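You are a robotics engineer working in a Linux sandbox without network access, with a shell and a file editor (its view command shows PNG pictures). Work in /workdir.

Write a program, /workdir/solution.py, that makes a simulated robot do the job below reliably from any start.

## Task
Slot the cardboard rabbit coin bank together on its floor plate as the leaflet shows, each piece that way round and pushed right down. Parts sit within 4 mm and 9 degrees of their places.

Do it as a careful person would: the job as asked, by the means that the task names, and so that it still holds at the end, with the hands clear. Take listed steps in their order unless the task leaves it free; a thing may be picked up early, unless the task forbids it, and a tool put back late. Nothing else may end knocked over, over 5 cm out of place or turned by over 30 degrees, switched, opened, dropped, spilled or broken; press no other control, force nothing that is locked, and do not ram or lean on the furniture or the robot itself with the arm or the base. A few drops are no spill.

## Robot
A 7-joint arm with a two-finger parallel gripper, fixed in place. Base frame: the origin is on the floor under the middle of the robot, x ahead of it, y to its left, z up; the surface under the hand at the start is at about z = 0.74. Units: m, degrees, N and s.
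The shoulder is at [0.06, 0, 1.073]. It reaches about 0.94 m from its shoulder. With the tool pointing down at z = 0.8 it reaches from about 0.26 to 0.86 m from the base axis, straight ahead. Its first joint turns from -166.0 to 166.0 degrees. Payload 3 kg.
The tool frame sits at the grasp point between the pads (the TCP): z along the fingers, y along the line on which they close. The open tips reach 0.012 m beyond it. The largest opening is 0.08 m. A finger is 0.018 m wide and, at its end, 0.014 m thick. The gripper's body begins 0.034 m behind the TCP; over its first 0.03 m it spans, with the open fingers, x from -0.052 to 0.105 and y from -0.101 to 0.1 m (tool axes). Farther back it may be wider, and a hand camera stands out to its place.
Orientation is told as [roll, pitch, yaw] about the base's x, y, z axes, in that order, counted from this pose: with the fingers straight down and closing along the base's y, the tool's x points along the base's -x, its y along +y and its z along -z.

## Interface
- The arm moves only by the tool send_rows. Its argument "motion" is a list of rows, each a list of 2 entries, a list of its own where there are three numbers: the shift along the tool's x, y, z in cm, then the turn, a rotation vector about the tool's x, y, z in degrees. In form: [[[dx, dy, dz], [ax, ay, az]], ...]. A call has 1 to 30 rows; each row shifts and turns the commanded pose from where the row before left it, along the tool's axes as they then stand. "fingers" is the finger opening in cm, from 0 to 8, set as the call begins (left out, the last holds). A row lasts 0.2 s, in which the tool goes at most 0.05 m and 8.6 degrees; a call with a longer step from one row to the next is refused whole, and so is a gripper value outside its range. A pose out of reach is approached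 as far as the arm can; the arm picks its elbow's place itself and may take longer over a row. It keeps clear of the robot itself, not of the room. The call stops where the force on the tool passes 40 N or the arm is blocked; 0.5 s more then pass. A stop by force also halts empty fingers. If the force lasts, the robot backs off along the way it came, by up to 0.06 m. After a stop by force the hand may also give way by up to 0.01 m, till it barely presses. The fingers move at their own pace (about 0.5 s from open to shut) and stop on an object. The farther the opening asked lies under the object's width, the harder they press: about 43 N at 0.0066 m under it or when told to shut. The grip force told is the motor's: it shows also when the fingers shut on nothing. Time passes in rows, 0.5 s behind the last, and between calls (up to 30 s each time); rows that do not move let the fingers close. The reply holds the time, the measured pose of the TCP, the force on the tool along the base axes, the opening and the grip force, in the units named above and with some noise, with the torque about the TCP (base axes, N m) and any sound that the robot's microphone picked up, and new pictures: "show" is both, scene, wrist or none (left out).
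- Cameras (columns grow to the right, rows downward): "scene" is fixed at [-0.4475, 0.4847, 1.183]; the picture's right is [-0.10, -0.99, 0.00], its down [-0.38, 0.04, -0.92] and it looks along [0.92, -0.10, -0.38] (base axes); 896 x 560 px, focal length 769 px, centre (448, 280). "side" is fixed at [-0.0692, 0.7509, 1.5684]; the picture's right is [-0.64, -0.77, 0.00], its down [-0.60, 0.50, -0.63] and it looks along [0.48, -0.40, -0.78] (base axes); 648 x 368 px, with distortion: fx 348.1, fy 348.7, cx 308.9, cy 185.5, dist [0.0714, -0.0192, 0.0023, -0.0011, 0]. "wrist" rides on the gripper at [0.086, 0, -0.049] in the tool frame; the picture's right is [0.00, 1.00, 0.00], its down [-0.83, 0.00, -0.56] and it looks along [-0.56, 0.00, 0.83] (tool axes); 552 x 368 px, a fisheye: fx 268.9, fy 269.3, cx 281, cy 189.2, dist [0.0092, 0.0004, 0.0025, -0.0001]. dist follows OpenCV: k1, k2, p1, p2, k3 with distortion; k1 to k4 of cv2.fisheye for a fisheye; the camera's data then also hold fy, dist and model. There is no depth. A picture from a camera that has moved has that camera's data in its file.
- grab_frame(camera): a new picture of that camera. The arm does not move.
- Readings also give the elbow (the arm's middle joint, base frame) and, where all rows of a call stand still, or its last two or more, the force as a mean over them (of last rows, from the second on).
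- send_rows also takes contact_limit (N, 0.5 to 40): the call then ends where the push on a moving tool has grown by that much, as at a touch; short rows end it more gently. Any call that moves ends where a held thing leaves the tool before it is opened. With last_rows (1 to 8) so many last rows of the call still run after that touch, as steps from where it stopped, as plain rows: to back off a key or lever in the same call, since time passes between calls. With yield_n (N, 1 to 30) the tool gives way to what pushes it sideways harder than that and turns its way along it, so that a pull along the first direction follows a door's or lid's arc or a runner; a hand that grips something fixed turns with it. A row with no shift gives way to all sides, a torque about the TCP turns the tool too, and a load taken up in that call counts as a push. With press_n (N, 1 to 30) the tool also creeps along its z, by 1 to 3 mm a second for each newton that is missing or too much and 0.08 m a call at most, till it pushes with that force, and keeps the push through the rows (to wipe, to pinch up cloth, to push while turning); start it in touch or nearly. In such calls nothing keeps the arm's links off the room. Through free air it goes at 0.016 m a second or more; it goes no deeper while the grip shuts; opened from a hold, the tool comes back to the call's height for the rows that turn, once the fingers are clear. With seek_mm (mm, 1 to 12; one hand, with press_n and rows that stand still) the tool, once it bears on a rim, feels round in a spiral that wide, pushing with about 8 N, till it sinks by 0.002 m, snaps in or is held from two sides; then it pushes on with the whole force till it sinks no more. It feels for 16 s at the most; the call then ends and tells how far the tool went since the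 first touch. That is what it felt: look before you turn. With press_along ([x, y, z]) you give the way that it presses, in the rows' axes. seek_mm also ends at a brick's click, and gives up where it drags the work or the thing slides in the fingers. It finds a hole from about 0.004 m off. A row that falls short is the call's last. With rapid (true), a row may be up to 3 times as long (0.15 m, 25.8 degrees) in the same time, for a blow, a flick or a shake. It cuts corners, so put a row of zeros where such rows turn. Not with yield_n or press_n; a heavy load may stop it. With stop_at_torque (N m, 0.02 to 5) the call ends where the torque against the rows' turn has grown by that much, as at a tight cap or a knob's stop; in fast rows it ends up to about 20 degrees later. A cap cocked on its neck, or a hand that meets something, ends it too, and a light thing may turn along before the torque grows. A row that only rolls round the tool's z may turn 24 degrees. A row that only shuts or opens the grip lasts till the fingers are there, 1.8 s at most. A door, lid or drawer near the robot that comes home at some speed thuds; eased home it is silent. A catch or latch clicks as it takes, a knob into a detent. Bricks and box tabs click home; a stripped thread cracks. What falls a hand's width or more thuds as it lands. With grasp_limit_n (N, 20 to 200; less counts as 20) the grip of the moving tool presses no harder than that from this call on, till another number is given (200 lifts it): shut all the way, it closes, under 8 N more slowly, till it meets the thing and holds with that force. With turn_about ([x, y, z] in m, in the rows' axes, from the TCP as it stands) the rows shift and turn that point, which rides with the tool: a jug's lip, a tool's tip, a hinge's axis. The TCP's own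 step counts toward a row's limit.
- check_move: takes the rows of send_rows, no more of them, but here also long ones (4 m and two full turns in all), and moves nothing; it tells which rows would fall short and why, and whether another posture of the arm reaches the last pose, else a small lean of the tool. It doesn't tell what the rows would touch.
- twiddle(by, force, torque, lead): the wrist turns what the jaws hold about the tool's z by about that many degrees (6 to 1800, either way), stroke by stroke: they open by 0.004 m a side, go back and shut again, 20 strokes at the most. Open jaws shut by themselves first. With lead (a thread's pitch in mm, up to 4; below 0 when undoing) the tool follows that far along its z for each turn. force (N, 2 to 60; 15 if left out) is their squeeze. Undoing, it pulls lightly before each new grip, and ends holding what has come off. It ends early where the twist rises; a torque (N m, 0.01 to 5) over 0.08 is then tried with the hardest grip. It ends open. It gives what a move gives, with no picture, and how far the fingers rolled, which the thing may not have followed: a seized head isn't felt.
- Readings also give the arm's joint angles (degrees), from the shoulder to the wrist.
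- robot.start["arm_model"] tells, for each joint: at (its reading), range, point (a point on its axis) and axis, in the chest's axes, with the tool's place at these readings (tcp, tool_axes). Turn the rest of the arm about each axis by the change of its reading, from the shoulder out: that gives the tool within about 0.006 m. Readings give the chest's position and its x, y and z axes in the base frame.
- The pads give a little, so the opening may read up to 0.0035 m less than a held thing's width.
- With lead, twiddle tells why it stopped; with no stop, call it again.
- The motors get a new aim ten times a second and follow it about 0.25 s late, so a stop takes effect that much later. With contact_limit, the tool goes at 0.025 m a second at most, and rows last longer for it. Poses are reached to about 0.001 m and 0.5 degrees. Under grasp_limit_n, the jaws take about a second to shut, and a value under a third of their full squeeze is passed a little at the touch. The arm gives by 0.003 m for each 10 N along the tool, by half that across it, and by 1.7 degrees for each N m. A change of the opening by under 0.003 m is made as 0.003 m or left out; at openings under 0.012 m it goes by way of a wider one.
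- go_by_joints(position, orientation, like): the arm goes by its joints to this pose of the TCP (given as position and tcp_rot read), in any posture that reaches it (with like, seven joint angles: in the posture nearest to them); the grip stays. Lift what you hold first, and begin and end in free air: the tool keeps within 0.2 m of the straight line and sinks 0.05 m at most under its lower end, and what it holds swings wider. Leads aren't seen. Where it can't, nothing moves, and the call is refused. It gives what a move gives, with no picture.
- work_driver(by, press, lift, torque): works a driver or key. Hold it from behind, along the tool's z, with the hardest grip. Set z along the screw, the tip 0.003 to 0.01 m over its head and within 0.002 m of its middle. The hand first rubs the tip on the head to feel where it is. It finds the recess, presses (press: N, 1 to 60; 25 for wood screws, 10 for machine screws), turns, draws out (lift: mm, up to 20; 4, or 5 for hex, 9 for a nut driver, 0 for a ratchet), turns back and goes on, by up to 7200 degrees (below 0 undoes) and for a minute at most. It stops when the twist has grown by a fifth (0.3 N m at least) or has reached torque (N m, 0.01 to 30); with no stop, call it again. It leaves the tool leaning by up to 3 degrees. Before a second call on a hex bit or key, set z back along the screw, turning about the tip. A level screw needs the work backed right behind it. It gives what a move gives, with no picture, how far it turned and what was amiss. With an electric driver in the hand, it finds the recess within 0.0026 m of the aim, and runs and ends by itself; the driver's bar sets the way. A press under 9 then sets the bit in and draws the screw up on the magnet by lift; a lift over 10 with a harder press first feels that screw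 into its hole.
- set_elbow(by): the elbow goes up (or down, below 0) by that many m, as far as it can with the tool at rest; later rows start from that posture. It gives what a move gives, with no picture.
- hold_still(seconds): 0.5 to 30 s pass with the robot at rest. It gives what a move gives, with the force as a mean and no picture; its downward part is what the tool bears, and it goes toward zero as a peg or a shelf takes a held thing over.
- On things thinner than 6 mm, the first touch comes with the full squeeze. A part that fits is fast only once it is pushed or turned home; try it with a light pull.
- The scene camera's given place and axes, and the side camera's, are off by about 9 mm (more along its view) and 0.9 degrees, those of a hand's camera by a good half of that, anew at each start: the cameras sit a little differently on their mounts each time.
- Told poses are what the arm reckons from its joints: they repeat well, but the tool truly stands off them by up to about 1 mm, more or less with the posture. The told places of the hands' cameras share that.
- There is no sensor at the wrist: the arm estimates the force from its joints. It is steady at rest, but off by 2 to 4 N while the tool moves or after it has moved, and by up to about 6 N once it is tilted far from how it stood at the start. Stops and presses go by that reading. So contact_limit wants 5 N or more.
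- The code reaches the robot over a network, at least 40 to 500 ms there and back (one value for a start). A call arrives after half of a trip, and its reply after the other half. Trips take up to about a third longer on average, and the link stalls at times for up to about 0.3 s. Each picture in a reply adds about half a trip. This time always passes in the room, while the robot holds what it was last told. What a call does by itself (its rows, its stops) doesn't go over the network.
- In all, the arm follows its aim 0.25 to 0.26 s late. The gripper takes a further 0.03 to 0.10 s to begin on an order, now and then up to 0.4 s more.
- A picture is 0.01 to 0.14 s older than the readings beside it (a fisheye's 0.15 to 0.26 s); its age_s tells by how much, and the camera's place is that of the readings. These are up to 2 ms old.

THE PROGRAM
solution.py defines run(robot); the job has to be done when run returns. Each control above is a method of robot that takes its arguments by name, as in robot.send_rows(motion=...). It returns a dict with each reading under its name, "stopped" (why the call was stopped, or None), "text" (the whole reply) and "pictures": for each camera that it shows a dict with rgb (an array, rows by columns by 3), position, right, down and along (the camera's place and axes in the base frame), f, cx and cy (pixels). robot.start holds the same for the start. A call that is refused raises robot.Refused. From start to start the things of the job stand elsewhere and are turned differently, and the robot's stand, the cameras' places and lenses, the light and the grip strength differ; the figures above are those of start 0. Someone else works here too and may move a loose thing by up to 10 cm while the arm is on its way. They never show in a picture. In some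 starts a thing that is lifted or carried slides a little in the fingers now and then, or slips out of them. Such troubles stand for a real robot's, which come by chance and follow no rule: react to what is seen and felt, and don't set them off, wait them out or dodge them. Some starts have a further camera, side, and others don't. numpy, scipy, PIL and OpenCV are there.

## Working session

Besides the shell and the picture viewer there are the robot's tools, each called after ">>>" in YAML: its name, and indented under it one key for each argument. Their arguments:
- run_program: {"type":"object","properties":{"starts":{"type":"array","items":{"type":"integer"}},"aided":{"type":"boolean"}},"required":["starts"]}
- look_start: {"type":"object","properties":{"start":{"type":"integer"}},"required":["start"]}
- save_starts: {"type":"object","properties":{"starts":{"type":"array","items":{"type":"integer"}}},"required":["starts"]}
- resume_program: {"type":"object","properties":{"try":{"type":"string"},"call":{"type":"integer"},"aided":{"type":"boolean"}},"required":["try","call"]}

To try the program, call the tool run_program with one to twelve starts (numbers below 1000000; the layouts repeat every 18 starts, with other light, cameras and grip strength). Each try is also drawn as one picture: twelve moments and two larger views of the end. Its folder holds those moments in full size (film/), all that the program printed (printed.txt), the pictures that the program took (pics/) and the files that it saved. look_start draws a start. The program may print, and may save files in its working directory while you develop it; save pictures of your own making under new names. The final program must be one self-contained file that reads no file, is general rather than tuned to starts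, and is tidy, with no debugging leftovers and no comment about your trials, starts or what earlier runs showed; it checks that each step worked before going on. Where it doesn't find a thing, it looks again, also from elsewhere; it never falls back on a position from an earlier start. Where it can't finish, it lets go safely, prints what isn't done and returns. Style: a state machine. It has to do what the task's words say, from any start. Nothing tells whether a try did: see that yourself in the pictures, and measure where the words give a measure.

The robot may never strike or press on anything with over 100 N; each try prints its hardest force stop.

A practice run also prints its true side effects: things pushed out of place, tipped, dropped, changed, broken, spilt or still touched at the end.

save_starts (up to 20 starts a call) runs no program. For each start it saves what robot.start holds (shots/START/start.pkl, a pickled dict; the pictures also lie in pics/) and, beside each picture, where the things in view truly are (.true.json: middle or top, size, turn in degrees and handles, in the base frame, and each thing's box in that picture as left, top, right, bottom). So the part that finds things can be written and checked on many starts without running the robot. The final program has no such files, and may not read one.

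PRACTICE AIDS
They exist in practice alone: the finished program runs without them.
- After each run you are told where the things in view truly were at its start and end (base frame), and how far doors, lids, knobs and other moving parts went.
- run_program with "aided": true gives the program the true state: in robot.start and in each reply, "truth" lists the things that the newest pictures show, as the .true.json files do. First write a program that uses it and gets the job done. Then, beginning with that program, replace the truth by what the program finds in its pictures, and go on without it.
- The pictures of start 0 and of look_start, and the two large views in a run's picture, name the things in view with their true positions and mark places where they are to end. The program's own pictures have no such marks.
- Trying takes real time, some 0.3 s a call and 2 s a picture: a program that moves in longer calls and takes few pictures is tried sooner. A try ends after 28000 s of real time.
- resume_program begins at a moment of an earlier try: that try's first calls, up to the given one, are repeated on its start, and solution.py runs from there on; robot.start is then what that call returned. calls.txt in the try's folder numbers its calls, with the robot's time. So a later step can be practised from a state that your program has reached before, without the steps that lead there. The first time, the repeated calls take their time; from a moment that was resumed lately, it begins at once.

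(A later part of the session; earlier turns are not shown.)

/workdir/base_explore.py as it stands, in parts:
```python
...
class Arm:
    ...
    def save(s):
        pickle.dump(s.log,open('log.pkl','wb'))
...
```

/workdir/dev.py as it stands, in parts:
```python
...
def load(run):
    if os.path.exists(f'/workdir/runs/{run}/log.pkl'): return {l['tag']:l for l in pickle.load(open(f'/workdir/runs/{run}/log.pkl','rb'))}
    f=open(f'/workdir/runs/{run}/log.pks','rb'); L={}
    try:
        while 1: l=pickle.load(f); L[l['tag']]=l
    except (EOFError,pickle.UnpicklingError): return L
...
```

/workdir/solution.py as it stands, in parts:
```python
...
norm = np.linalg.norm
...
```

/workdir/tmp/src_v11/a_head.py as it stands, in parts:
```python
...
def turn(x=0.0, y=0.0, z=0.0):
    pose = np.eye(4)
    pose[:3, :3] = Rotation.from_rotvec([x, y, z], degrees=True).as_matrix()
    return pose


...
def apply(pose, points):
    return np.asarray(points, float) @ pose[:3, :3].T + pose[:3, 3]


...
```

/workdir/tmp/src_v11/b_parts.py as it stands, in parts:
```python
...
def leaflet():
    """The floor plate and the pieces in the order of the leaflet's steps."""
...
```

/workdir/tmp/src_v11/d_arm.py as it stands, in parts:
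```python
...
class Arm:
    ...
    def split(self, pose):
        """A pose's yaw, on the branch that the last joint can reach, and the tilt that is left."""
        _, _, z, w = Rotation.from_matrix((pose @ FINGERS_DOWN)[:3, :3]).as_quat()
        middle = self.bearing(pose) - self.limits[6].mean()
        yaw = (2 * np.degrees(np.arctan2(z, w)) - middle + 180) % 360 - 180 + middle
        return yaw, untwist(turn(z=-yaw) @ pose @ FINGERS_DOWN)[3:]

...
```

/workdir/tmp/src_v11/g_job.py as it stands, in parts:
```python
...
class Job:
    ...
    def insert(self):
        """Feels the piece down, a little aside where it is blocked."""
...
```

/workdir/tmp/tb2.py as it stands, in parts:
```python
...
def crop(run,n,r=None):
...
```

>>> run_program:
  starts: [472,473,474,475,476,477,478,479,480,481,482,483]

```text
start 472: the program ran to its end; ended at 894 s after 269 calls; force stops 0; side effects: none; picture: runs/048_start472/film.png
truly, at the start (base frame, m): rabbit flank middle [0.447, 0.703, 0.789], turned -45.0 degrees; rabbit flank middle [0.344, 0.805, 0.789], turned -45.0 degrees; rabbit chest middle [0.705, 0.445, 0.804], turned -45.0 degrees; rabbit rump middle [0.804, 0.346, 0.797], turned -45.0 degrees; hind foot middle [0.291, 0.519, 0.763], turned -45.0 degrees; hind foot middle [0.221, 0.59, 0.763], turned -45.0 degrees; rabbit tail middle [0.348, 0.575, 0.771], turned -45.0 degrees; front paw middle [0.518, 0.293, 0.768], turned -45.0 degrees; front paw middle [0.581, 0.229, 0.768], turned -45.0 degrees; rabbit carrot middle [0.256, 0.667, 0.763], turned -45.0 degrees; rabbit muzzle middle [0.394, 0.643, 0.788], turned -45.0 degrees; rabbit face middle [0.305, 0.731, 0.783], turned -45.0 degrees; whisker piece middle [0.666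, 0.257, 0.765], turned -45.0 degrees; rabbit ear middle [0.648, 0.388, 0.793], turned -45.0 degrees; rabbit ear middle [0.708, 0.328, 0.793], turned -45.0 degrees; slotted rabbit back middle [0.578, 0.346, 0.759], turned -45.0 degrees
truly, at the end (base frame, m): rabbit flank middle [0.541, 0.533, 0.788], turned -45.0 degrees; rabbit flank middle [0.502, 0.495, 0.788], turned -45.0 degrees; rabbit chest middle [0.49, 0.545, 0.81], turned -135.0 degrees; rabbit rump middle [0.544, 0.491, 0.803], turned -135.0 degrees; hind foot middle [0.516, 0.592, 0.769], turned -45.0 degrees; hind foot middle [0.443, 0.519, 0.769], turned -44.0 degrees; rabbit tail middle [0.555, 0.479, 0.829], turned -45.0 degrees; front paw middle [0.506, 0.582, 0.802], turned -45.0 degrees; front paw middle [0.454, 0.53, 0.802], turned -45.0 degrees; rabbit carrot middle [0.472, 0.561, 0.812], turned 45.0 degrees; rabbit muzzle middle [0.476, 0.559, 0.849], turned -45.0 degrees; rabbit face middle [0.479, 0.556, 0.87], turned -133.0 degrees; whisker piece middle [0.462, 0.574, 0.853], turned -135.0 degrees; rabbit ear middle [0.493, 0.564, 0.915], turned -42.0 degrees; rabbit ear middle [0.471, 0.54, 0.915], turned -45.0 degrees; slotted rabbit back middle [0.517, 0.517, 0.823], turned 135.0 degrees
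The rabbit is put together.

start 473: the program ran to its end; ended at 854 s after 263 calls; force stops 0; side effects: none; picture: runs/048_start473/film.png
truly, at the start (base frame, m): rabbit flank middle [0.412, 0.738, 0.789], turned -45.0 degrees; rabbit flank middle [0.309, 0.841, 0.789], turned -45.0 degrees; rabbit chest middle [0.67, 0.48, 0.804], turned -45.0 degrees; rabbit rump middle [0.769, 0.381, 0.797], turned -45.0 degrees; hind foot middle [0.256, 0.554, 0.763], turned -45.0 degrees; hind foot middle [0.185, 0.625, 0.763], turned -45.0 degrees; rabbit tail middle [0.313, 0.611, 0.771], turned -45.0 degrees; front paw middle [0.482, 0.328, 0.768], turned -45.0 degrees; front paw middle [0.546, 0.264, 0.768], turned -45.0 degrees; rabbit carrot middle [0.221, 0.703, 0.763], turned -45.0 degrees; rabbit muzzle middle [0.358, 0.678, 0.788], turned -45.0 degrees; rabbit face middle [0.27, 0.767, 0.783], turned -45.0 degrees; whisker piece middle [0.631, 0.293, 0.765], turned -45.0 degrees; rabbit ear middle [0.613, 0.424, 0.793], turned -45.0 degrees; rabbit ear middle [0.673, 0.364, 0.793], turned -45.0 degrees; slotted rabbit back middle [0.542, 0.381, 0.759], turned -45.0 degrees
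truly, at the end (base frame, m): rabbit flank middle [0.504, 0.568, 0.788], turned -44.0 degrees; rabbit flank middle [0.466, 0.529, 0.788], turned -44.0 degrees; rabbit chest middle [0.454, 0.58, 0.81], turned -134.0 degrees; rabbit rump middle [0.508, 0.526, 0.803], turned -134.0 degrees; hind foot middle [0.479, 0.627, 0.769], turned -43.0 degrees; hind foot middle [0.407, 0.553, 0.769], turned -44.0 degrees; rabbit tail middle [0.52, 0.515, 0.83], turned -44.0 degrees; front paw middle [0.469, 0.617, 0.802], turned -44.0 degrees; front paw middle [0.417, 0.564, 0.802], turned -44.0 degrees; rabbit carrot middle [0.435, 0.596, 0.812], turned 46.0 degrees; rabbit muzzle middle [0.44, 0.594, 0.849], turned -44.0 degrees; rabbit face middle [0.442, 0.591, 0.87], turned -130.0 degrees; whisker piece middle [0.425, 0.609, 0.853], turned -134.0 degrees; rabbit ear middle [0.456, 0.6, 0.915], turned -39.0 degrees; rabbit ear middle [0.435, 0.575, 0.915], turned -45.0 degrees; slotted rabbit back middle [0.48, 0.553, 0.823], turned 135.0 degrees
The rabbit is put together.

start 474: the program ran to its end; ended at 766 s after 245 calls; force stops 0; side effects: none; picture: runs/048_start474/film.png
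truly, at the start (base frame, m): rabbit flank middle [0.447, 0.632, 0.789], turned -45.0 degrees; rabbit flank middle [0.344, 0.735, 0.789], turned -45.0 degrees; rabbit chest middle [0.705, 0.374, 0.804], turned -45.0 degrees; rabbit rump middle [0.804, 0.275, 0.797], turned -45.0 degrees; hind foot middle [0.291, 0.448, 0.763], turned -45.0 degrees; hind foot middle [0.221, 0.519, 0.763], turned -45.0 degrees; rabbit tail middle [0.348, 0.505, 0.771], turned -45.0 degrees; front paw middle [0.518, 0.222, 0.768], turned -45.0 degrees; front paw middle [0.581, 0.158, 0.768], turned -45.0 degrees; rabbit carrot middle [0.256, 0.597, 0.763], turned -45.0 degrees; rabbit muzzle middle [0.394, 0.572, 0.788], turned -45.0 degrees; rabbit face middle [0.305, 0.66, 0.783], turned -45.0 degrees; whisker piece middle [0.666, 0.187, 0.765], turned -45.0 degrees; rabbit ear middle [0.648, 0.318, 0.793], turned -45.0 degrees; rabbit ear middle [0.708, 0.258, 0.793], turned -45.0 degrees; slotted rabbit back middle [0.578, 0.275, 0.759], turned -45.0 degrees
truly, at the end (base frame, m): rabbit flank middle [0.542, 0.463, 0.788], turned -45.0 degrees; rabbit flank middle [0.504, 0.425, 0.788], turned -45.0 degrees; rabbit chest middle [0.491, 0.475, 0.81], turned -135.0 degrees; rabbit rump middle [0.546, 0.421, 0.803], turned -135.0 degrees; hind foot middle [0.517, 0.522, 0.769], turned -45.0 degrees; hind foot middle [0.444, 0.449, 0.769], turned -45.0 degrees; rabbit tail middle [0.557, 0.41, 0.829], turned -45.0 degrees; front paw middle [0.506, 0.511, 0.802], turned -45.0 degrees; front paw middle [0.454, 0.459, 0.802], turned -45.0 degrees; rabbit carrot middle [0.473, 0.491, 0.812], turned 45.0 degrees; rabbit muzzle middle [0.478, 0.489, 0.849], turned -47.0 degrees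; rabbit face middle [0.48, 0.486, 0.87], turned -135.0 degrees; whisker piece middle [0.463, 0.505, 0.854], turned -138.0 degrees; rabbit ear middle [0.495, 0.492, 0.916], turned -45.0 degrees; rabbit ear middle [0.472, 0.47, 0.915], turned -44.0 degrees; slotted rabbit back middle [0.518, 0.448, 0.823], turned 135.0 degrees
The rabbit is put together.

start 475: the program ran to its end; ended at 841 s after 255 calls; force stops 0; side effects: none; picture: runs/048_start475/film.png
truly, at the start (base frame, m): rabbit flank middle [0.447, 0.632, 0.789], turned -45.0 degrees; rabbit flank middle [0.344, 0.735, 0.789], turned -45.0 degrees; rabbit chest middle [0.705, 0.374, 0.804], turned -45.0 degrees; rabbit rump middle [0.804, 0.275, 0.797], turned -45.0 degrees; hind foot middle [0.291, 0.448, 0.763], turned -45.0 degrees; hind foot middle [0.221, 0.519, 0.763], turned -45.0 degrees; rabbit tail middle [0.348, 0.505, 0.771], turned -45.0 degrees; front paw middle [0.518, 0.222, 0.768], turned -45.0 degrees; front paw middle [0.581, 0.158, 0.768], turned -45.0 degrees; rabbit carrot middle [0.256, 0.597, 0.763], turned -45.0 degrees; rabbit muzzle middle [0.394, 0.572, 0.788], turned -45.0 degrees; rabbit face middle [0.305, 0.66, 0.783], turned -45.0 degrees; whisker piece middle [0.666, 0.187, 0.765], turned -45.0 degrees; rabbit ear middle [0.648, 0.318, 0.793], turned -45.0 degrees; rabbit ear middle [0.708, 0.257, 0.793], turned -45.0 degrees; slotted rabbit back middle [0.578, 0.275, 0.759], turned -45.0 degrees
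truly, at the end (base frame, m): rabbit flank middle [0.542, 0.463, 0.788], turned -45.0 degrees; rabbit flank middle [0.504, 0.425, 0.788], turned -45.0 degrees; rabbit chest middle [0.492, 0.475, 0.81], turned -135.0 degrees; rabbit rump middle [0.546, 0.421, 0.803], turned -135.0 degrees; hind foot middle [0.517, 0.523, 0.769], turned -45.0 degrees; hind foot middle [0.444, 0.45, 0.769], turned -45.0 degrees; rabbit tail middle [0.557, 0.41, 0.829], turned -45.0 degrees; front paw middle [0.507, 0.512, 0.802], turned -45.0 degrees; front paw middle [0.455, 0.46, 0.802], turned -45.0 degrees; rabbit carrot middle [0.473, 0.491, 0.812], turned 45.0 degrees; rabbit muzzle middle [0.479, 0.49, 0.849], turned -48.0 degrees; rabbit face middle [0.481, 0.486, 0.87], turned -136.0 degrees; whisker piece middle [0.465, 0.506, 0.854], turned -139.0 degrees; rabbit ear middle [0.496, 0.493, 0.916], turned -46.0 degrees; rabbit ear middle [0.473, 0.471, 0.915], turned -45.0 degrees; slotted rabbit back middle [0.518, 0.448, 0.823], turned 135.0 degrees
The rabbit is put together.

start 476: the program ran to its end; ended at 775 s after 247 calls; force stops 0; side effects: none; picture: runs/048_start476/film.png
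truly, at the start (base frame, m): rabbit flank middle [0.412, 0.667, 0.789], turned -45.0 degrees; rabbit flank middle [0.309, 0.77, 0.789], turned -45.0 degrees; rabbit chest middle [0.67, 0.409, 0.804], turned -45.0 degrees; rabbit rump middle [0.769, 0.31, 0.797], turned -45.0 degrees; hind foot middle [0.256, 0.484, 0.763], turned -45.0 degrees; hind foot middle [0.185, 0.554, 0.763], turned -45.0 degrees; rabbit tail middle [0.313, 0.54, 0.771], turned -45.0 degrees; front paw middle [0.482, 0.257, 0.768], turned -45.0 degrees; front paw middle [0.546, 0.194, 0.768], turned -45.0 degrees; rabbit carrot middle [0.221, 0.632, 0.763], turned -45.0 degrees; rabbit muzzle middle [0.358, 0.608, 0.788], turned -45.0 degrees; rabbit face middle [0.27, 0.696, 0.783], turned -45.0 degrees; whisker piece middle [0.631, 0.222, 0.765], turned -45.0 degrees; rabbit ear middle [0.613, 0.353, 0.793], turned -45.0 degrees; rabbit ear middle [0.673, 0.293, 0.793], turned -45.0 degrees; slotted rabbit back middle [0.542, 0.31, 0.759], turned -45.0 degrees
truly, at the end (base frame, m): rabbit flank middle [0.507, 0.498, 0.788], turned -45.0 degrees; rabbit flank middle [0.469, 0.46, 0.788], turned -45.0 degrees; rabbit chest middle [0.457, 0.51, 0.81], turned -135.0 degrees; rabbit rump middle [0.51, 0.456, 0.803], turned -135.0 degrees; hind foot middle [0.482, 0.558, 0.769], turned -44.0 degrees; hind foot middle [0.409, 0.485, 0.769], turned -45.0 degrees; rabbit tail middle [0.522, 0.445, 0.829], turned -45.0 degrees; front paw middle [0.472, 0.547, 0.802], turned -45.0 degrees; front paw middle [0.42, 0.495, 0.802], turned -45.0 degrees; rabbit carrot middle [0.438, 0.527, 0.812], turned 45.0 degrees; rabbit muzzle middle [0.443, 0.524, 0.849], turned -45.0 degrees; rabbit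 face middle [0.446, 0.52, 0.87], turned -134.0 degrees; whisker piece middle [0.428, 0.539, 0.854], turned -136.0 degrees; rabbit ear middle [0.459, 0.526, 0.916], turned -44.0 degrees; rabbit ear middle [0.437, 0.503, 0.915], turned -44.0 degrees; slotted rabbit back middle [0.483, 0.483, 0.823], turned 135.0 degrees
The rabbit is put together.

start 477: the program ran to its end; ended at 825 s after 247 calls; force stops 0; side effects: none; picture: runs/048_start477/film.png
truly, at the start (base frame, m): rabbit flank middle [0.447, 0.632, 0.789], turned -45.0 degrees; rabbit flank middle [0.344, 0.735, 0.789], turned -45.0 degrees; rabbit chest middle [0.705, 0.374, 0.804], turned -45.0 degrees; rabbit rump middle [0.804, 0.275, 0.797], turned -45.0 degrees; hind foot middle [0.291, 0.448, 0.763], turned -45.0 degrees; hind foot middle [0.221, 0.519, 0.763], turned -45.0 degrees; rabbit tail middle [0.348, 0.505, 0.771], turned -45.0 degrees; front paw middle [0.518, 0.222, 0.768], turned -45.0 degrees; front paw middle [0.581, 0.158, 0.768], turned -45.0 degrees; rabbit carrot middle [0.256, 0.597, 0.763], turned -45.0 degrees; rabbit muzzle middle [0.394, 0.572, 0.788], turned -45.0 degrees; rabbit face middle [0.305, 0.66, 0.783], turned -45.0 degrees; whisker piece middle [0.666, 0.187, 0.765], turned -45.0 degrees; rabbit ear middle [0.648, 0.318, 0.793], turned -45.0 degrees; rabbit ear middle [0.708, 0.257, 0.793], turned -45.0 degrees; slotted rabbit back middle [0.578, 0.275, 0.759], turned -45.0 degrees
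truly, at the end (base frame, m): rabbit flank middle [0.542, 0.463, 0.788], turned -46.0 degrees; rabbit flank middle [0.504, 0.425, 0.788], turned -46.0 degrees; rabbit chest middle [0.492, 0.476, 0.81], turned -135.0 degrees; rabbit rump middle [0.545, 0.421, 0.803], turned -135.0 degrees; hind foot middle [0.518, 0.523, 0.769], turned -44.0 degrees; hind foot middle [0.444, 0.45, 0.769], turned -44.0 degrees; rabbit tail middle [0.557, 0.409, 0.829], turned -45.0 degrees; front paw middle [0.507, 0.512, 0.802], turned -45.0 degrees; front paw middle [0.455, 0.46, 0.802], turned -45.0 degrees; rabbit carrot middle [0.474, 0.492, 0.812], turned 45.0 degrees; rabbit muzzle middle [0.479, 0.49, 0.849], turned -47.0 degrees; rabbit face middle [0.481, 0.486, 0.87], turned -133.0 degrees; whisker piece middle [0.465, 0.505, 0.854], turned -139.0 degrees; rabbit ear middle [0.495, 0.493, 0.916], turned -43.0 degrees; rabbit ear middle [0.473, 0.47, 0.915], turned -45.0 degrees; slotted rabbit back middle [0.519, 0.449, 0.823], turned 135.0 degrees
The rabbit is put together.

start 478: the program ran to its end; ended at 763 s after 247 calls; force stops 0; side effects: none; picture: runs/048_start478/film.png
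truly, at the start (base frame, m): rabbit flank middle [0.376, 0.632, 0.789], turned -45.0 degrees; rabbit flank middle [0.274, 0.735, 0.789], turned -45.0 degrees; rabbit chest middle [0.634, 0.374, 0.804], turned -45.0 degrees; rabbit rump middle [0.733, 0.275, 0.797], turned -45.0 degrees; hind foot middle [0.221, 0.448, 0.763], turned -45.0 degrees; hind foot middle [0.15, 0.519, 0.763], turned -45.0 degrees; rabbit tail middle [0.277, 0.505, 0.771], turned -45.0 degrees; front paw middle [0.447, 0.222, 0.768], turned -45.0 degrees; front paw middle [0.511, 0.158, 0.768], turned -45.0 degrees; rabbit carrot middle [0.185, 0.597, 0.763], turned -45.0 degrees; rabbit muzzle middle [0.323, 0.572, 0.788], turned -45.0 degrees; rabbit face middle [0.235, 0.66, 0.783], turned -45.0 degrees; whisker piece middle [0.595, 0.187, 0.765], turned -45.0 degrees; rabbit ear middle [0.578, 0.318, 0.793], turned -45.0 degrees; rabbit ear middle [0.638, 0.258, 0.793], turned -45.0 degrees; slotted rabbit back middle [0.507, 0.275, 0.759], turned -45.0 degrees
truly, at the end (base frame, m): rabbit flank middle [0.471, 0.463, 0.788], turned -45.0 degrees; rabbit flank middle [0.432, 0.425, 0.788], turned -45.0 degrees; rabbit chest middle [0.42, 0.475, 0.81], turned -135.0 degrees; rabbit rump middle [0.474, 0.421, 0.803], turned -135.0 degrees; hind foot middle [0.446, 0.522, 0.769], turned -45.0 degrees; hind foot middle [0.373, 0.449, 0.769], turned -45.0 degrees; rabbit tail middle [0.486, 0.409, 0.829], turned -45.0 degrees; front paw middle [0.436, 0.512, 0.802], turned -45.0 degrees; front paw middle [0.384, 0.459, 0.802], turned -45.0 degrees; rabbit carrot middle [0.402, 0.491, 0.812], turned 45.0 degrees; rabbit muzzle middle [0.407, 0.489, 0.849], turned -48.0 degrees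; rabbit face middle [0.41, 0.486, 0.87], turned -135.0 degrees; whisker piece middle [0.393, 0.505, 0.854], turned -138.0 degrees; rabbit ear middle [0.425, 0.493, 0.915], turned -45.0 degrees; rabbit ear middle [0.402, 0.47, 0.915], turned -45.0 degrees; slotted rabbit back middle [0.447, 0.448, 0.823], turned 135.0 degrees
The rabbit is put together.

start 479: the program ran to its end; ended at 815 s after 273 calls; force stops 0; side effects: none; picture: runs/048_start479/film.png
truly, at the start (base frame, m): rabbit flank middle [0.412, 0.738, 0.789], turned -45.0 degrees; rabbit flank middle [0.309, 0.841, 0.789], turned -45.0 degrees; rabbit chest middle [0.67, 0.48, 0.804], turned -45.0 degrees; rabbit rump middle [0.769, 0.381, 0.797], turned -45.0 degrees; hind foot middle [0.256, 0.554, 0.763], turned -45.0 degrees; hind foot middle [0.185, 0.625, 0.763], turned -45.0 degrees; rabbit tail middle [0.313, 0.611, 0.771], turned -45.0 degrees; front paw middle [0.482, 0.328, 0.768], turned -45.0 degrees; front paw middle [0.546, 0.264, 0.768], turned -45.0 degrees; rabbit carrot middle [0.221, 0.703, 0.763], turned -45.0 degrees; rabbit muzzle middle [0.358, 0.678, 0.788], turned -45.0 degrees; rabbit face middle [0.27, 0.767, 0.783], turned -45.0 degrees; whisker piece middle [0.631, 0.293, 0.765], turned -45.0 degrees; rabbit ear middle [0.613, 0.424, 0.793], turned -45.0 degrees; rabbit ear middle [0.673, 0.364, 0.793], turned -45.0 degrees; slotted rabbit back middle [0.542, 0.381, 0.759], turned -45.0 degrees
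truly, at the end (base frame, m): rabbit flank middle [0.505, 0.57, 0.788], turned -45.0 degrees; rabbit flank middle [0.467, 0.532, 0.788], turned -45.0 degrees; rabbit chest middle [0.454, 0.582, 0.81], turned -135.0 degrees; rabbit rump middle [0.509, 0.528, 0.803], turned -135.0 degrees; hind foot middle [0.48, 0.629, 0.769], turned -44.0 degrees; hind foot middle [0.407, 0.556, 0.769], turned -45.0 degrees; rabbit tail middle [0.52, 0.517, 0.829], turned -45.0 degrees; front paw middle [0.47, 0.619, 0.802], turned -45.0 degrees; front paw middle [0.418, 0.566, 0.802], turned -45.0 degrees; rabbit carrot middle [0.436, 0.598, 0.812], turned 45.0 degrees; rabbit muzzle middle [0.44, 0.596, 0.849], turned -45.0 degrees; rabbit face middle [0.443, 0.593, 0.87], turned -131.0 degrees; whisker piece middle [0.425, 0.611, 0.853], turned -135.0 degrees; rabbit ear middle [0.456, 0.601, 0.916], turned -41.0 degrees; rabbit ear middle [0.435, 0.577, 0.915], turned -41.0 degrees; slotted rabbit back middle [0.481, 0.555, 0.823], turned 135.0 degrees
The rabbit is put together.

start 480: the program ran to its end; ended at 1089 s after 275 calls; force stops 1, the hardest at 40 N; side effects: none; picture: runs/048_start480/film.png
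truly, at the start (base frame, m): rabbit flank middle [0.412, 0.597, 0.789], turned -45.0 degrees; rabbit flank middle [0.309, 0.699, 0.789], turned -45.0 degrees; rabbit chest middle [0.67, 0.339, 0.804], turned -45.0 degrees; rabbit rump middle [0.769, 0.24, 0.797], turned -45.0 degrees; hind foot middle [0.256, 0.413, 0.763], turned -45.0 degrees; hind foot middle [0.185, 0.484, 0.763], turned -45.0 degrees; rabbit tail middle [0.313, 0.469, 0.771], turned -45.0 degrees; front paw middle [0.482, 0.187, 0.768], turned -45.0 degrees; front paw middle [0.546, 0.123, 0.768], turned -45.0 degrees; rabbit carrot middle [0.221, 0.561, 0.763], turned -45.0 degrees; rabbit muzzle middle [0.358, 0.537, 0.788], turned -45.0 degrees; rabbit face middle [0.27, 0.625, 0.783], turned -45.0 degrees; whisker piece middle [0.631, 0.151, 0.765], turned -45.0 degrees; rabbit ear middle [0.613, 0.282, 0.793], turned -45.0 degrees; rabbit ear middle [0.673, 0.222, 0.793], turned -45.0 degrees; slotted rabbit back middle [0.542, 0.24, 0.759], turned -45.0 degrees
truly, at the end (base frame, m): rabbit flank middle [0.505, 0.428, 0.788], turned -45.0 degrees; rabbit flank middle [0.467, 0.39, 0.788], turned -45.0 degrees; rabbit chest middle [0.455, 0.44, 0.81], turned -135.0 degrees; rabbit rump middle [0.509, 0.386, 0.803], turned -135.0 degrees; hind foot middle [0.48, 0.487, 0.769], turned -45.0 degrees; hind foot middle [0.407, 0.414, 0.769], turned -45.0 degrees; rabbit tail middle [0.52, 0.375, 0.83], turned -45.0 degrees; front paw middle [0.47, 0.477, 0.802], turned -45.0 degrees; front paw middle [0.418, 0.424, 0.802], turned -45.0 degrees; rabbit carrot middle [0.283, 0.567, 0.749], turned -54.0 degrees; rabbit muzzle middle [0.358, 0.537, 0.788], turned -45.0 degrees; rabbit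 face middle [0.27, 0.625, 0.783], turned -45.0 degrees; whisker piece middle [0.631, 0.151, 0.765], turned -45.0 degrees; rabbit ear middle [0.613, 0.282, 0.793], turned -45.0 degrees; rabbit ear middle [0.673, 0.222, 0.793], turned -45.0 degrees; slotted rabbit back middle [0.482, 0.413, 0.823], turned 135.0 degrees
carry, carrot: stopped in row 11: the held thing left the tool; the command
Not done: carrot, muzzle, face, whiskers, far ear, near ear

start 481: the program ran to its end; ended at 788 s after 247 calls; force stops 0; side effects: none; picture: runs/048_start481/film.png
truly, at the start (base frame, m): rabbit flank middle [0.376, 0.632, 0.789], turned -45.0 degrees; rabbit flank middle [0.274, 0.735, 0.789], turned -45.0 degrees; rabbit chest middle [0.634, 0.374, 0.804], turned -45.0 degrees; rabbit rump middle [0.733, 0.275, 0.797], turned -45.0 degrees; hind foot middle [0.221, 0.448, 0.763], turned -45.0 degrees; hind foot middle [0.15, 0.519, 0.763], turned -45.0 degrees; rabbit tail middle [0.277, 0.505, 0.771], turned -45.0 degrees; front paw middle [0.447, 0.222, 0.768], turned -45.0 degrees; front paw middle [0.511, 0.158, 0.768], turned -45.0 degrees; rabbit carrot middle [0.185, 0.597, 0.763], turned -45.0 degrees; rabbit muzzle middle [0.323, 0.572, 0.788], turned -45.0 degrees; rabbit face middle [0.235, 0.66, 0.783], turned -45.0 degrees; whisker piece middle [0.595, 0.187, 0.765], turned -45.0 degrees; rabbit ear middle [0.578, 0.318, 0.793], turned -45.0 degrees; rabbit ear middle [0.638, 0.257, 0.793], turned -45.0 degrees; slotted rabbit back middle [0.507, 0.275, 0.759], turned -45.0 degrees
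truly, at the end (base frame, m): rabbit flank middle [0.471, 0.463, 0.788], turned -45.0 degrees; rabbit flank middle [0.433, 0.425, 0.788], turned -45.0 degrees; rabbit chest middle [0.421, 0.475, 0.81], turned -135.0 degrees; rabbit rump middle [0.474, 0.421, 0.803], turned -135.0 degrees; hind foot middle [0.447, 0.523, 0.769], turned -45.0 degrees; hind foot middle [0.374, 0.449, 0.769], turned -45.0 degrees; rabbit tail middle [0.486, 0.409, 0.83], turned -45.0 degrees; front paw middle [0.436, 0.512, 0.802], turned -45.0 degrees; front paw middle [0.384, 0.46, 0.802], turned -45.0 degrees; rabbit carrot middle [0.403, 0.492, 0.812], turned 45.0 degrees; rabbit muzzle middle [0.407, 0.489, 0.849], turned -46.0 degrees; rabbit face middle [0.41, 0.486, 0.87], turned -133.0 degrees; whisker piece middle [0.392, 0.505, 0.854], turned -137.0 degrees; rabbit ear middle [0.424, 0.494, 0.915], turned -43.0 degrees; rabbit ear middle [0.402, 0.47, 0.915], turned -44.0 degrees; slotted rabbit back middle [0.448, 0.448, 0.823], turned 135.0 degrees
The rabbit is put together.

start 482: the program ran to its end; ended at 761 s after 244 calls; force stops 0; side effects: none; picture: runs/048_start482/film.png
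truly, at the start (base frame, m): rabbit flank middle [0.447, 0.632, 0.789], turned -45.0 degrees; rabbit flank middle [0.344, 0.735, 0.789], turned -45.0 degrees; rabbit chest middle [0.705, 0.374, 0.804], turned -45.0 degrees; rabbit rump middle [0.804, 0.275, 0.797], turned -45.0 degrees; hind foot middle [0.291, 0.448, 0.763], turned -45.0 degrees; hind foot middle [0.221, 0.519, 0.763], turned -45.0 degrees; rabbit tail middle [0.348, 0.505, 0.771], turned -45.0 degrees; front paw middle [0.518, 0.222, 0.768], turned -45.0 degrees; front paw middle [0.581, 0.158, 0.768], turned -45.0 degrees; rabbit carrot middle [0.256, 0.597, 0.763], turned -45.0 degrees; rabbit muzzle middle [0.394, 0.572, 0.788], turned -45.0 degrees; rabbit face middle [0.305, 0.66, 0.783], turned -45.0 degrees; whisker piece middle [0.666, 0.187, 0.765], turned -45.0 degrees; rabbit ear middle [0.648, 0.318, 0.793], turned -45.0 degrees; rabbit ear middle [0.708, 0.258, 0.793], turned -45.0 degrees; slotted rabbit back middle [0.578, 0.275, 0.759], turned -45.0 degrees
truly, at the end (base frame, m): rabbit flank middle [0.542, 0.462, 0.788], turned -45.0 degrees; rabbit flank middle [0.504, 0.424, 0.788], turned -45.0 degrees; rabbit chest middle [0.492, 0.474, 0.81], turned -135.0 degrees; rabbit rump middle [0.546, 0.42, 0.803], turned -135.0 degrees; hind foot middle [0.518, 0.522, 0.769], turned -45.0 degrees; hind foot middle [0.444, 0.449, 0.769], turned -45.0 degrees; rabbit tail middle [0.557, 0.409, 0.829], turned -45.0 degrees; front paw middle [0.507, 0.511, 0.802], turned -45.0 degrees; front paw middle [0.455, 0.459, 0.802], turned -45.0 degrees; rabbit carrot middle [0.474, 0.491, 0.812], turned 45.0 degrees; rabbit muzzle middle [0.478, 0.488, 0.849], turned -45.0 degrees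; rabbit face middle [0.481, 0.485, 0.87], turned -136.0 degrees; whisker piece middle [0.463, 0.503, 0.854], turned -136.0 degrees; rabbit ear middle [0.495, 0.491, 0.916], turned -45.0 degrees; rabbit ear middle [0.472, 0.469, 0.915], turned -45.0 degrees; slotted rabbit back middle [0.519, 0.447, 0.823], turned 135.0 degrees
The rabbit is put together.

start 483: the program ran to its end; ended at 813 s after 259 calls; force stops 0; side effects: none; picture: runs/048_start483/film.png
truly, at the start (base frame, m): rabbit flank middle [0.482, 0.667, 0.789], turned -45.0 degrees; rabbit flank middle [0.38, 0.77, 0.789], turned -45.0 degrees; rabbit chest middle [0.74, 0.409, 0.804], turned -45.0 degrees; rabbit rump middle [0.839, 0.31, 0.797], turned -45.0 degrees; hind foot middle [0.327, 0.484, 0.763], turned -45.0 degrees; hind foot middle [0.256, 0.554, 0.763], turned -45.0 degrees; rabbit tail middle [0.383, 0.54, 0.771], turned -45.0 degrees; front paw middle [0.553, 0.257, 0.768], turned -45.0 degrees; front paw middle [0.617, 0.194, 0.768], turned -45.0 degrees; rabbit carrot middle [0.291, 0.632, 0.763], turned -45.0 degrees; rabbit muzzle middle [0.429, 0.608, 0.788], turned -45.0 degrees; rabbit face middle [0.341, 0.696, 0.783], turned -45.0 degrees; whisker piece middle [0.701, 0.222, 0.765], turned -45.0 degrees; rabbit ear middle [0.684, 0.353, 0.793], turned -45.0 degrees; rabbit ear middle [0.744, 0.293, 0.793], turned -45.0 degrees; slotted rabbit back middle [0.613, 0.31, 0.759], turned -45.0 degrees
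truly, at the end (base frame, m): rabbit flank middle [0.577, 0.498, 0.788], turned -45.0 degrees; rabbit flank middle [0.538, 0.46, 0.788], turned -45.0 degrees; rabbit chest middle [0.526, 0.51, 0.81], turned -135.0 degrees; rabbit rump middle [0.58, 0.456, 0.803], turned -135.0 degrees; hind foot middle [0.552, 0.557, 0.769], turned -44.0 degrees; hind foot middle [0.479, 0.484, 0.769], turned -45.0 degrees; rabbit tail middle [0.591, 0.444, 0.829], turned -45.0 degrees; front paw middle [0.542, 0.547, 0.802], turned -45.0 degrees; front paw middle [0.49, 0.495, 0.802], turned -45.0 degrees; rabbit carrot middle [0.508, 0.527, 0.812], turned 45.0 degrees; rabbit muzzle middle [0.512, 0.524, 0.849], turned -45.0 degrees; rabbit face middle [0.515, 0.521, 0.87], turned -132.0 degrees; whisker piece middle [0.498, 0.539, 0.853], turned -135.0 degrees; rabbit ear middle [0.528, 0.528, 0.916], turned -42.0 degrees; rabbit ear middle [0.506, 0.504, 0.915], turned -43.0 degrees; slotted rabbit back middle [0.553, 0.483, 0.823], turned 135.0 degrees
The rabbit is put together.
```

```bash
cd /workdir; cmp solution.py tmp/solution_048.py && echo same; ls runs/048_start480/pics | grep png | tail -95 | tr '\n' ' '; echo; python - <<'E'
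from PIL import Image, ImageDraw
import glob, os, json, numpy as np, sys
fs=sorted(glob.glob('runs/048_start480/pics/*_wrist.png'))
T=np.array([0.283,0.567,0.749]); tiles=[]
import cv2
for f in fs:
    n=int(os.path.basename(f)[:3])
    if n<215: continue
    d=json.load(open(f[:-3]+'json')); R=np.array([d['right'],d['down'],d['along']]); p=R@(T-np.array(d['position']))
    th=np.arctan2(np.hypot(*p[:2]),p[2]); u=np.array([d['cx'],d['cy']])+d['f']*th*p[:2]/np.hypot(*p[:2])
    if 60<u[0]<490 and 40<u[1]<320 and np.linalg.norm(p)<0.27:
        im=Image.open(f).convert('RGB').crop((u[0]-90,u[1]-70,u[0]+90,u[1]+70)).resize((324,252),Image.BICUBIC)
        ImageDraw.Draw(im).text((3,3),str(n),fill=(255,255,0)); tiles.append(im)
print(len(tiles)); tiles=tiles[::max(1,round(len(tiles)/18))][:18]
W=Image.new('RGB',(324*6,252*3))
for i,t in enumerate(tiles): W.paste(t,((i%6)*324,(i//6)*252))
W.save('tmp/s1.png')
E
tail -75 runs/048_start480/calls.txt | awk '{printf "%s:%s ", $1,$2}'
```

```text
same
164_wrist.png 165_wrist.png 171_wrist.png 173_wrist.png 174_wrist.png 175_wrist.png 178_wrist.png 179_wrist.png 186_wrist.png 187_wrist.png 188_wrist.png 189_wrist.png 192_wrist.png 193_wrist.png 197_wrist.png 198_wrist.png 199_wrist.png 200_wrist.png 201_wrist.png 202_wrist.png 203_wrist.png 205_wrist.png 206_wrist.png 207_wrist.png 213_wrist.png 214_wrist.png 215_wrist.png 216_wrist.png 217_wrist.png 218_wrist.png 220_wrist.png 221_wrist.png 222_wrist.png 227_wrist.png 229_wrist.png 230_wrist.png 231_wrist.png 232_wrist.png 233_wrist.png 234_wrist.png 235_wrist.png 237_wrist.png 242_wrist.png 243_wrist.png 244_wrist.png 245_wrist.png 247_wrist.png 248_wrist.png 249_wrist.png 250_wrist.png 251_wrist.png 257_wrist.png 258_wrist.png 259_wrist.png 260_wrist.png 261_wrist.png 262_wrist.png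 264_wrist.png 265_wrist.png 266_wrist.png 271_wrist.png 272_wrist.png 273_wrist.png 274_wrist.png 276_wrist.png 277_wrist.png 278_wrist.png 279_wrist.png 280_wrist.png 286_wrist.png 287_wrist.png 288_wrist.png 289_wrist.png 290_wrist.png 291_wrist.png 292_wrist.png 293_wrist.png 294_wrist.png 300_wrist.png 301_wrist.png 302_wrist.png 303_wrist.png 304_wrist.png 305_wrist.png 306_wrist.png 307_wrist.png 309_wrist.png 314_wrist.png 315_wrist.png 316_wrist.png 317_wrist.png 318_wrist.png 319_wrist.png 321_wrist.png 322_wrist.png 
69
201:729.3 202:731.7 203:734.8 204:738.1 205:741.3 206:744.5 207:760.0 208:762.5 209:765.7 210:777.4 211:781.2 212:783.1 213:784.9 214:791.9 215:794.1 216:797.2 217:800.4 218:803.5 219:806.6 220:823.0 221:825.4 222:828.5 223:840.3 224:844.2 225:846.2 226:848.1 227:855.1 228:857.2 229:860.6 230:863.7 231:866.9 232:870.0 233:887.1 234:889.5 235:892.6 236:904.6 237:908.5 238:910.7 239:912.4 240:919.6 241:921.8 242:925.0 243:928.3 244:931.4 245:934.6 246:952.0 247:954.3 248:957.5 249:971.2 250:974.9 251:977.0 252:978.7 253:985.7 254:987.9 255:991.0 256:994.2 257:997.3 258:1000.5 259:1017.5 260:1019.8 261:1023.0 262:1035.1 263:1038.9 264:1040.5 265:1042.3 266:1049.3 267:1051.4 268:1054.6 269:1057.9 270:1061.0 271:1064.2 272:1080.8 273:1083.3 274:1086.7 275:1089.1 
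```

View /workdir/tmp/s1.png

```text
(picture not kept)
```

View /workdir/runs/048_start480/film.png

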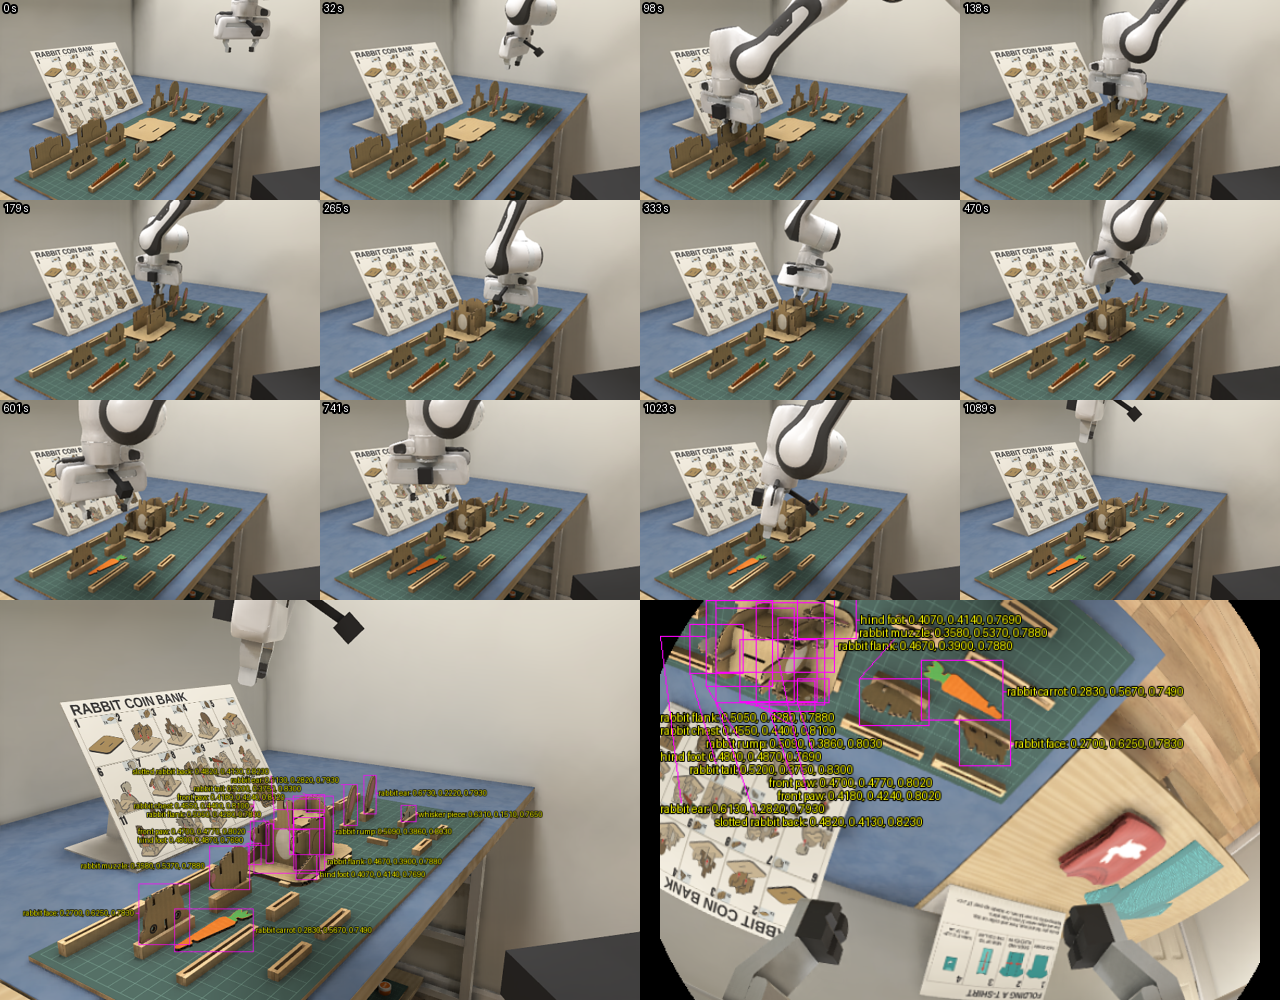

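```bash
cd /workdir; cat > tmp/ends.py <<'E'
import sys; sys.path.insert(0,'/workdir')
import numpy as np, solution as S
# far flank, near flank, chest, rump, far foot, near foot, tail, far paw, near paw, carrot, muzzle, face, whiskers, far ear, near ear, back
D={472:"541 533 788 502 495 788 490 545 810 544 491 803 516 592 769 443 519 769 555 479 829 506 582 802 454 530 802 472 561 812 476 559 849 479 556 870 462 574 853 493 564 915 471 540 915 517 517 823",
473:"504 568 788 466 529 788 454 580 810 508 526 803 479 627 769 407 553 769 520 515 830 469 617 802 417 564 802 435 596 812 440 594 849 442 591 870 425 609 853 456 600 915 435 575 915 480 553 823",
474:"542 463 788 504 425 788 491 475 810 546 421 803 517 522 769 444 449 769 557 410 829 506 511 802 454 459 802 473 491 812 478 489 849 480 486 870 463 505 854 495 492 916 472 470 915 518 448 823",
475:"542 463 788 504 425 788 492 475 810 546 421 803 517 523 769 444 450 769 557 410 829 507 512 802 455 460 802 473 491 812 479 490 849 481 486 870 465 506 854 496 493 916 473 471 915 518 448 823",
476:"507 498 788 469 460 788 457 510 810 510 456 803 482 558 769 409 485 769 522 445 829 472 547 802 420 495 802 438 527 812 443 524 849 446 520 870 428 539 854 459 526 916 437 503 915 483 483 823",
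477:"542 463 788 504 425 788 492 476 810 545 421 803 518 523 769 444 450 769 557 409 829 507 512 802 455 460 802 474 492 812 479 490 849 481 486 870 465 505 854 495 493 916 473 470 915 519 449 823",
478:"471 463 788 432 425 788 420 475 810 474 421 803 446 522 769 373 449 769 486 409 829 436 512 802 384 459 802 402 491 812 407 489 849 410 486 870 393 505 854 425 493 915 402 470 915 447 448 823",
479:"505 570 788 467 532 788 454 582 810 509 528 803 480 629 769 407 556 769 520 517 829 470 619 802 418 566 802 436 598 812 440 596 849 443 593 870 425 611 853 456 601 916 435 577 915 481 555 823",
481:"471 463 788 433 425 788 421 475 810 474 421 803 447 523 769 374 449 769 486 409 830 436 512 802 384 460 802 403 492 812 407 489 849 410 486 870 392 505 854 424 494 915 402 470 915 448 448 823",
482:"542 462 788 504 424 788 492 474 810 546 420 803 518 522 769 444 449 769 557 409 829 507 511 802 455 459 802 474 491 812 478 488 849 481 485 870 463 503 854 495 491 916 472 469 915 519 447 823",
483:"577 498 788 538 460 788 526 510 810 580 456 803 552 557 769 479 484 769 591 444 829 542 547 802 490 495 802 508 527 812 512 524 849 515 521 870 498 539 853 528 528 916 506 504 915 553 483 823"}
names=["far flank","near flank","chest","rump","far foot","near foot","tail","far paw","near paw","carrot","muzzle","face","whiskers","far ear","near ear","back"]
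P={p.name:p for p in S.leaflet()}
def mid(p):
    r=S.apply(p.seat,p.kind.rim); return (r.min(0)+r.max(0))/2
M=np.array([mid(P[n]) for n in names]); M[-2,1]+=S.HEAD_SWAY; M[-3,1]-=S.HEAD_SWAY
R=S.turn(z=-45)[:3,:3]
for s,t in D.items():
    X=np.array(t.split(),float).reshape(-1,3)@R; E=X-M; E-=E[:4].mean(0); d=np.linalg.norm(E,axis=1)
    print(s,names[d.argmax()],round(d.max(),1))
E
python tmp/ends.py
```

```text
472 far ear 2.6
473 far ear 3.9
474 face 2.5
475 whiskers 3.2
476 far ear 3.1
477 whiskers 2.4
478 tail 2.3
479 far ear 3.8
481 far ear 2.2
482 near ear 2.4
483 far ear 3.1
```

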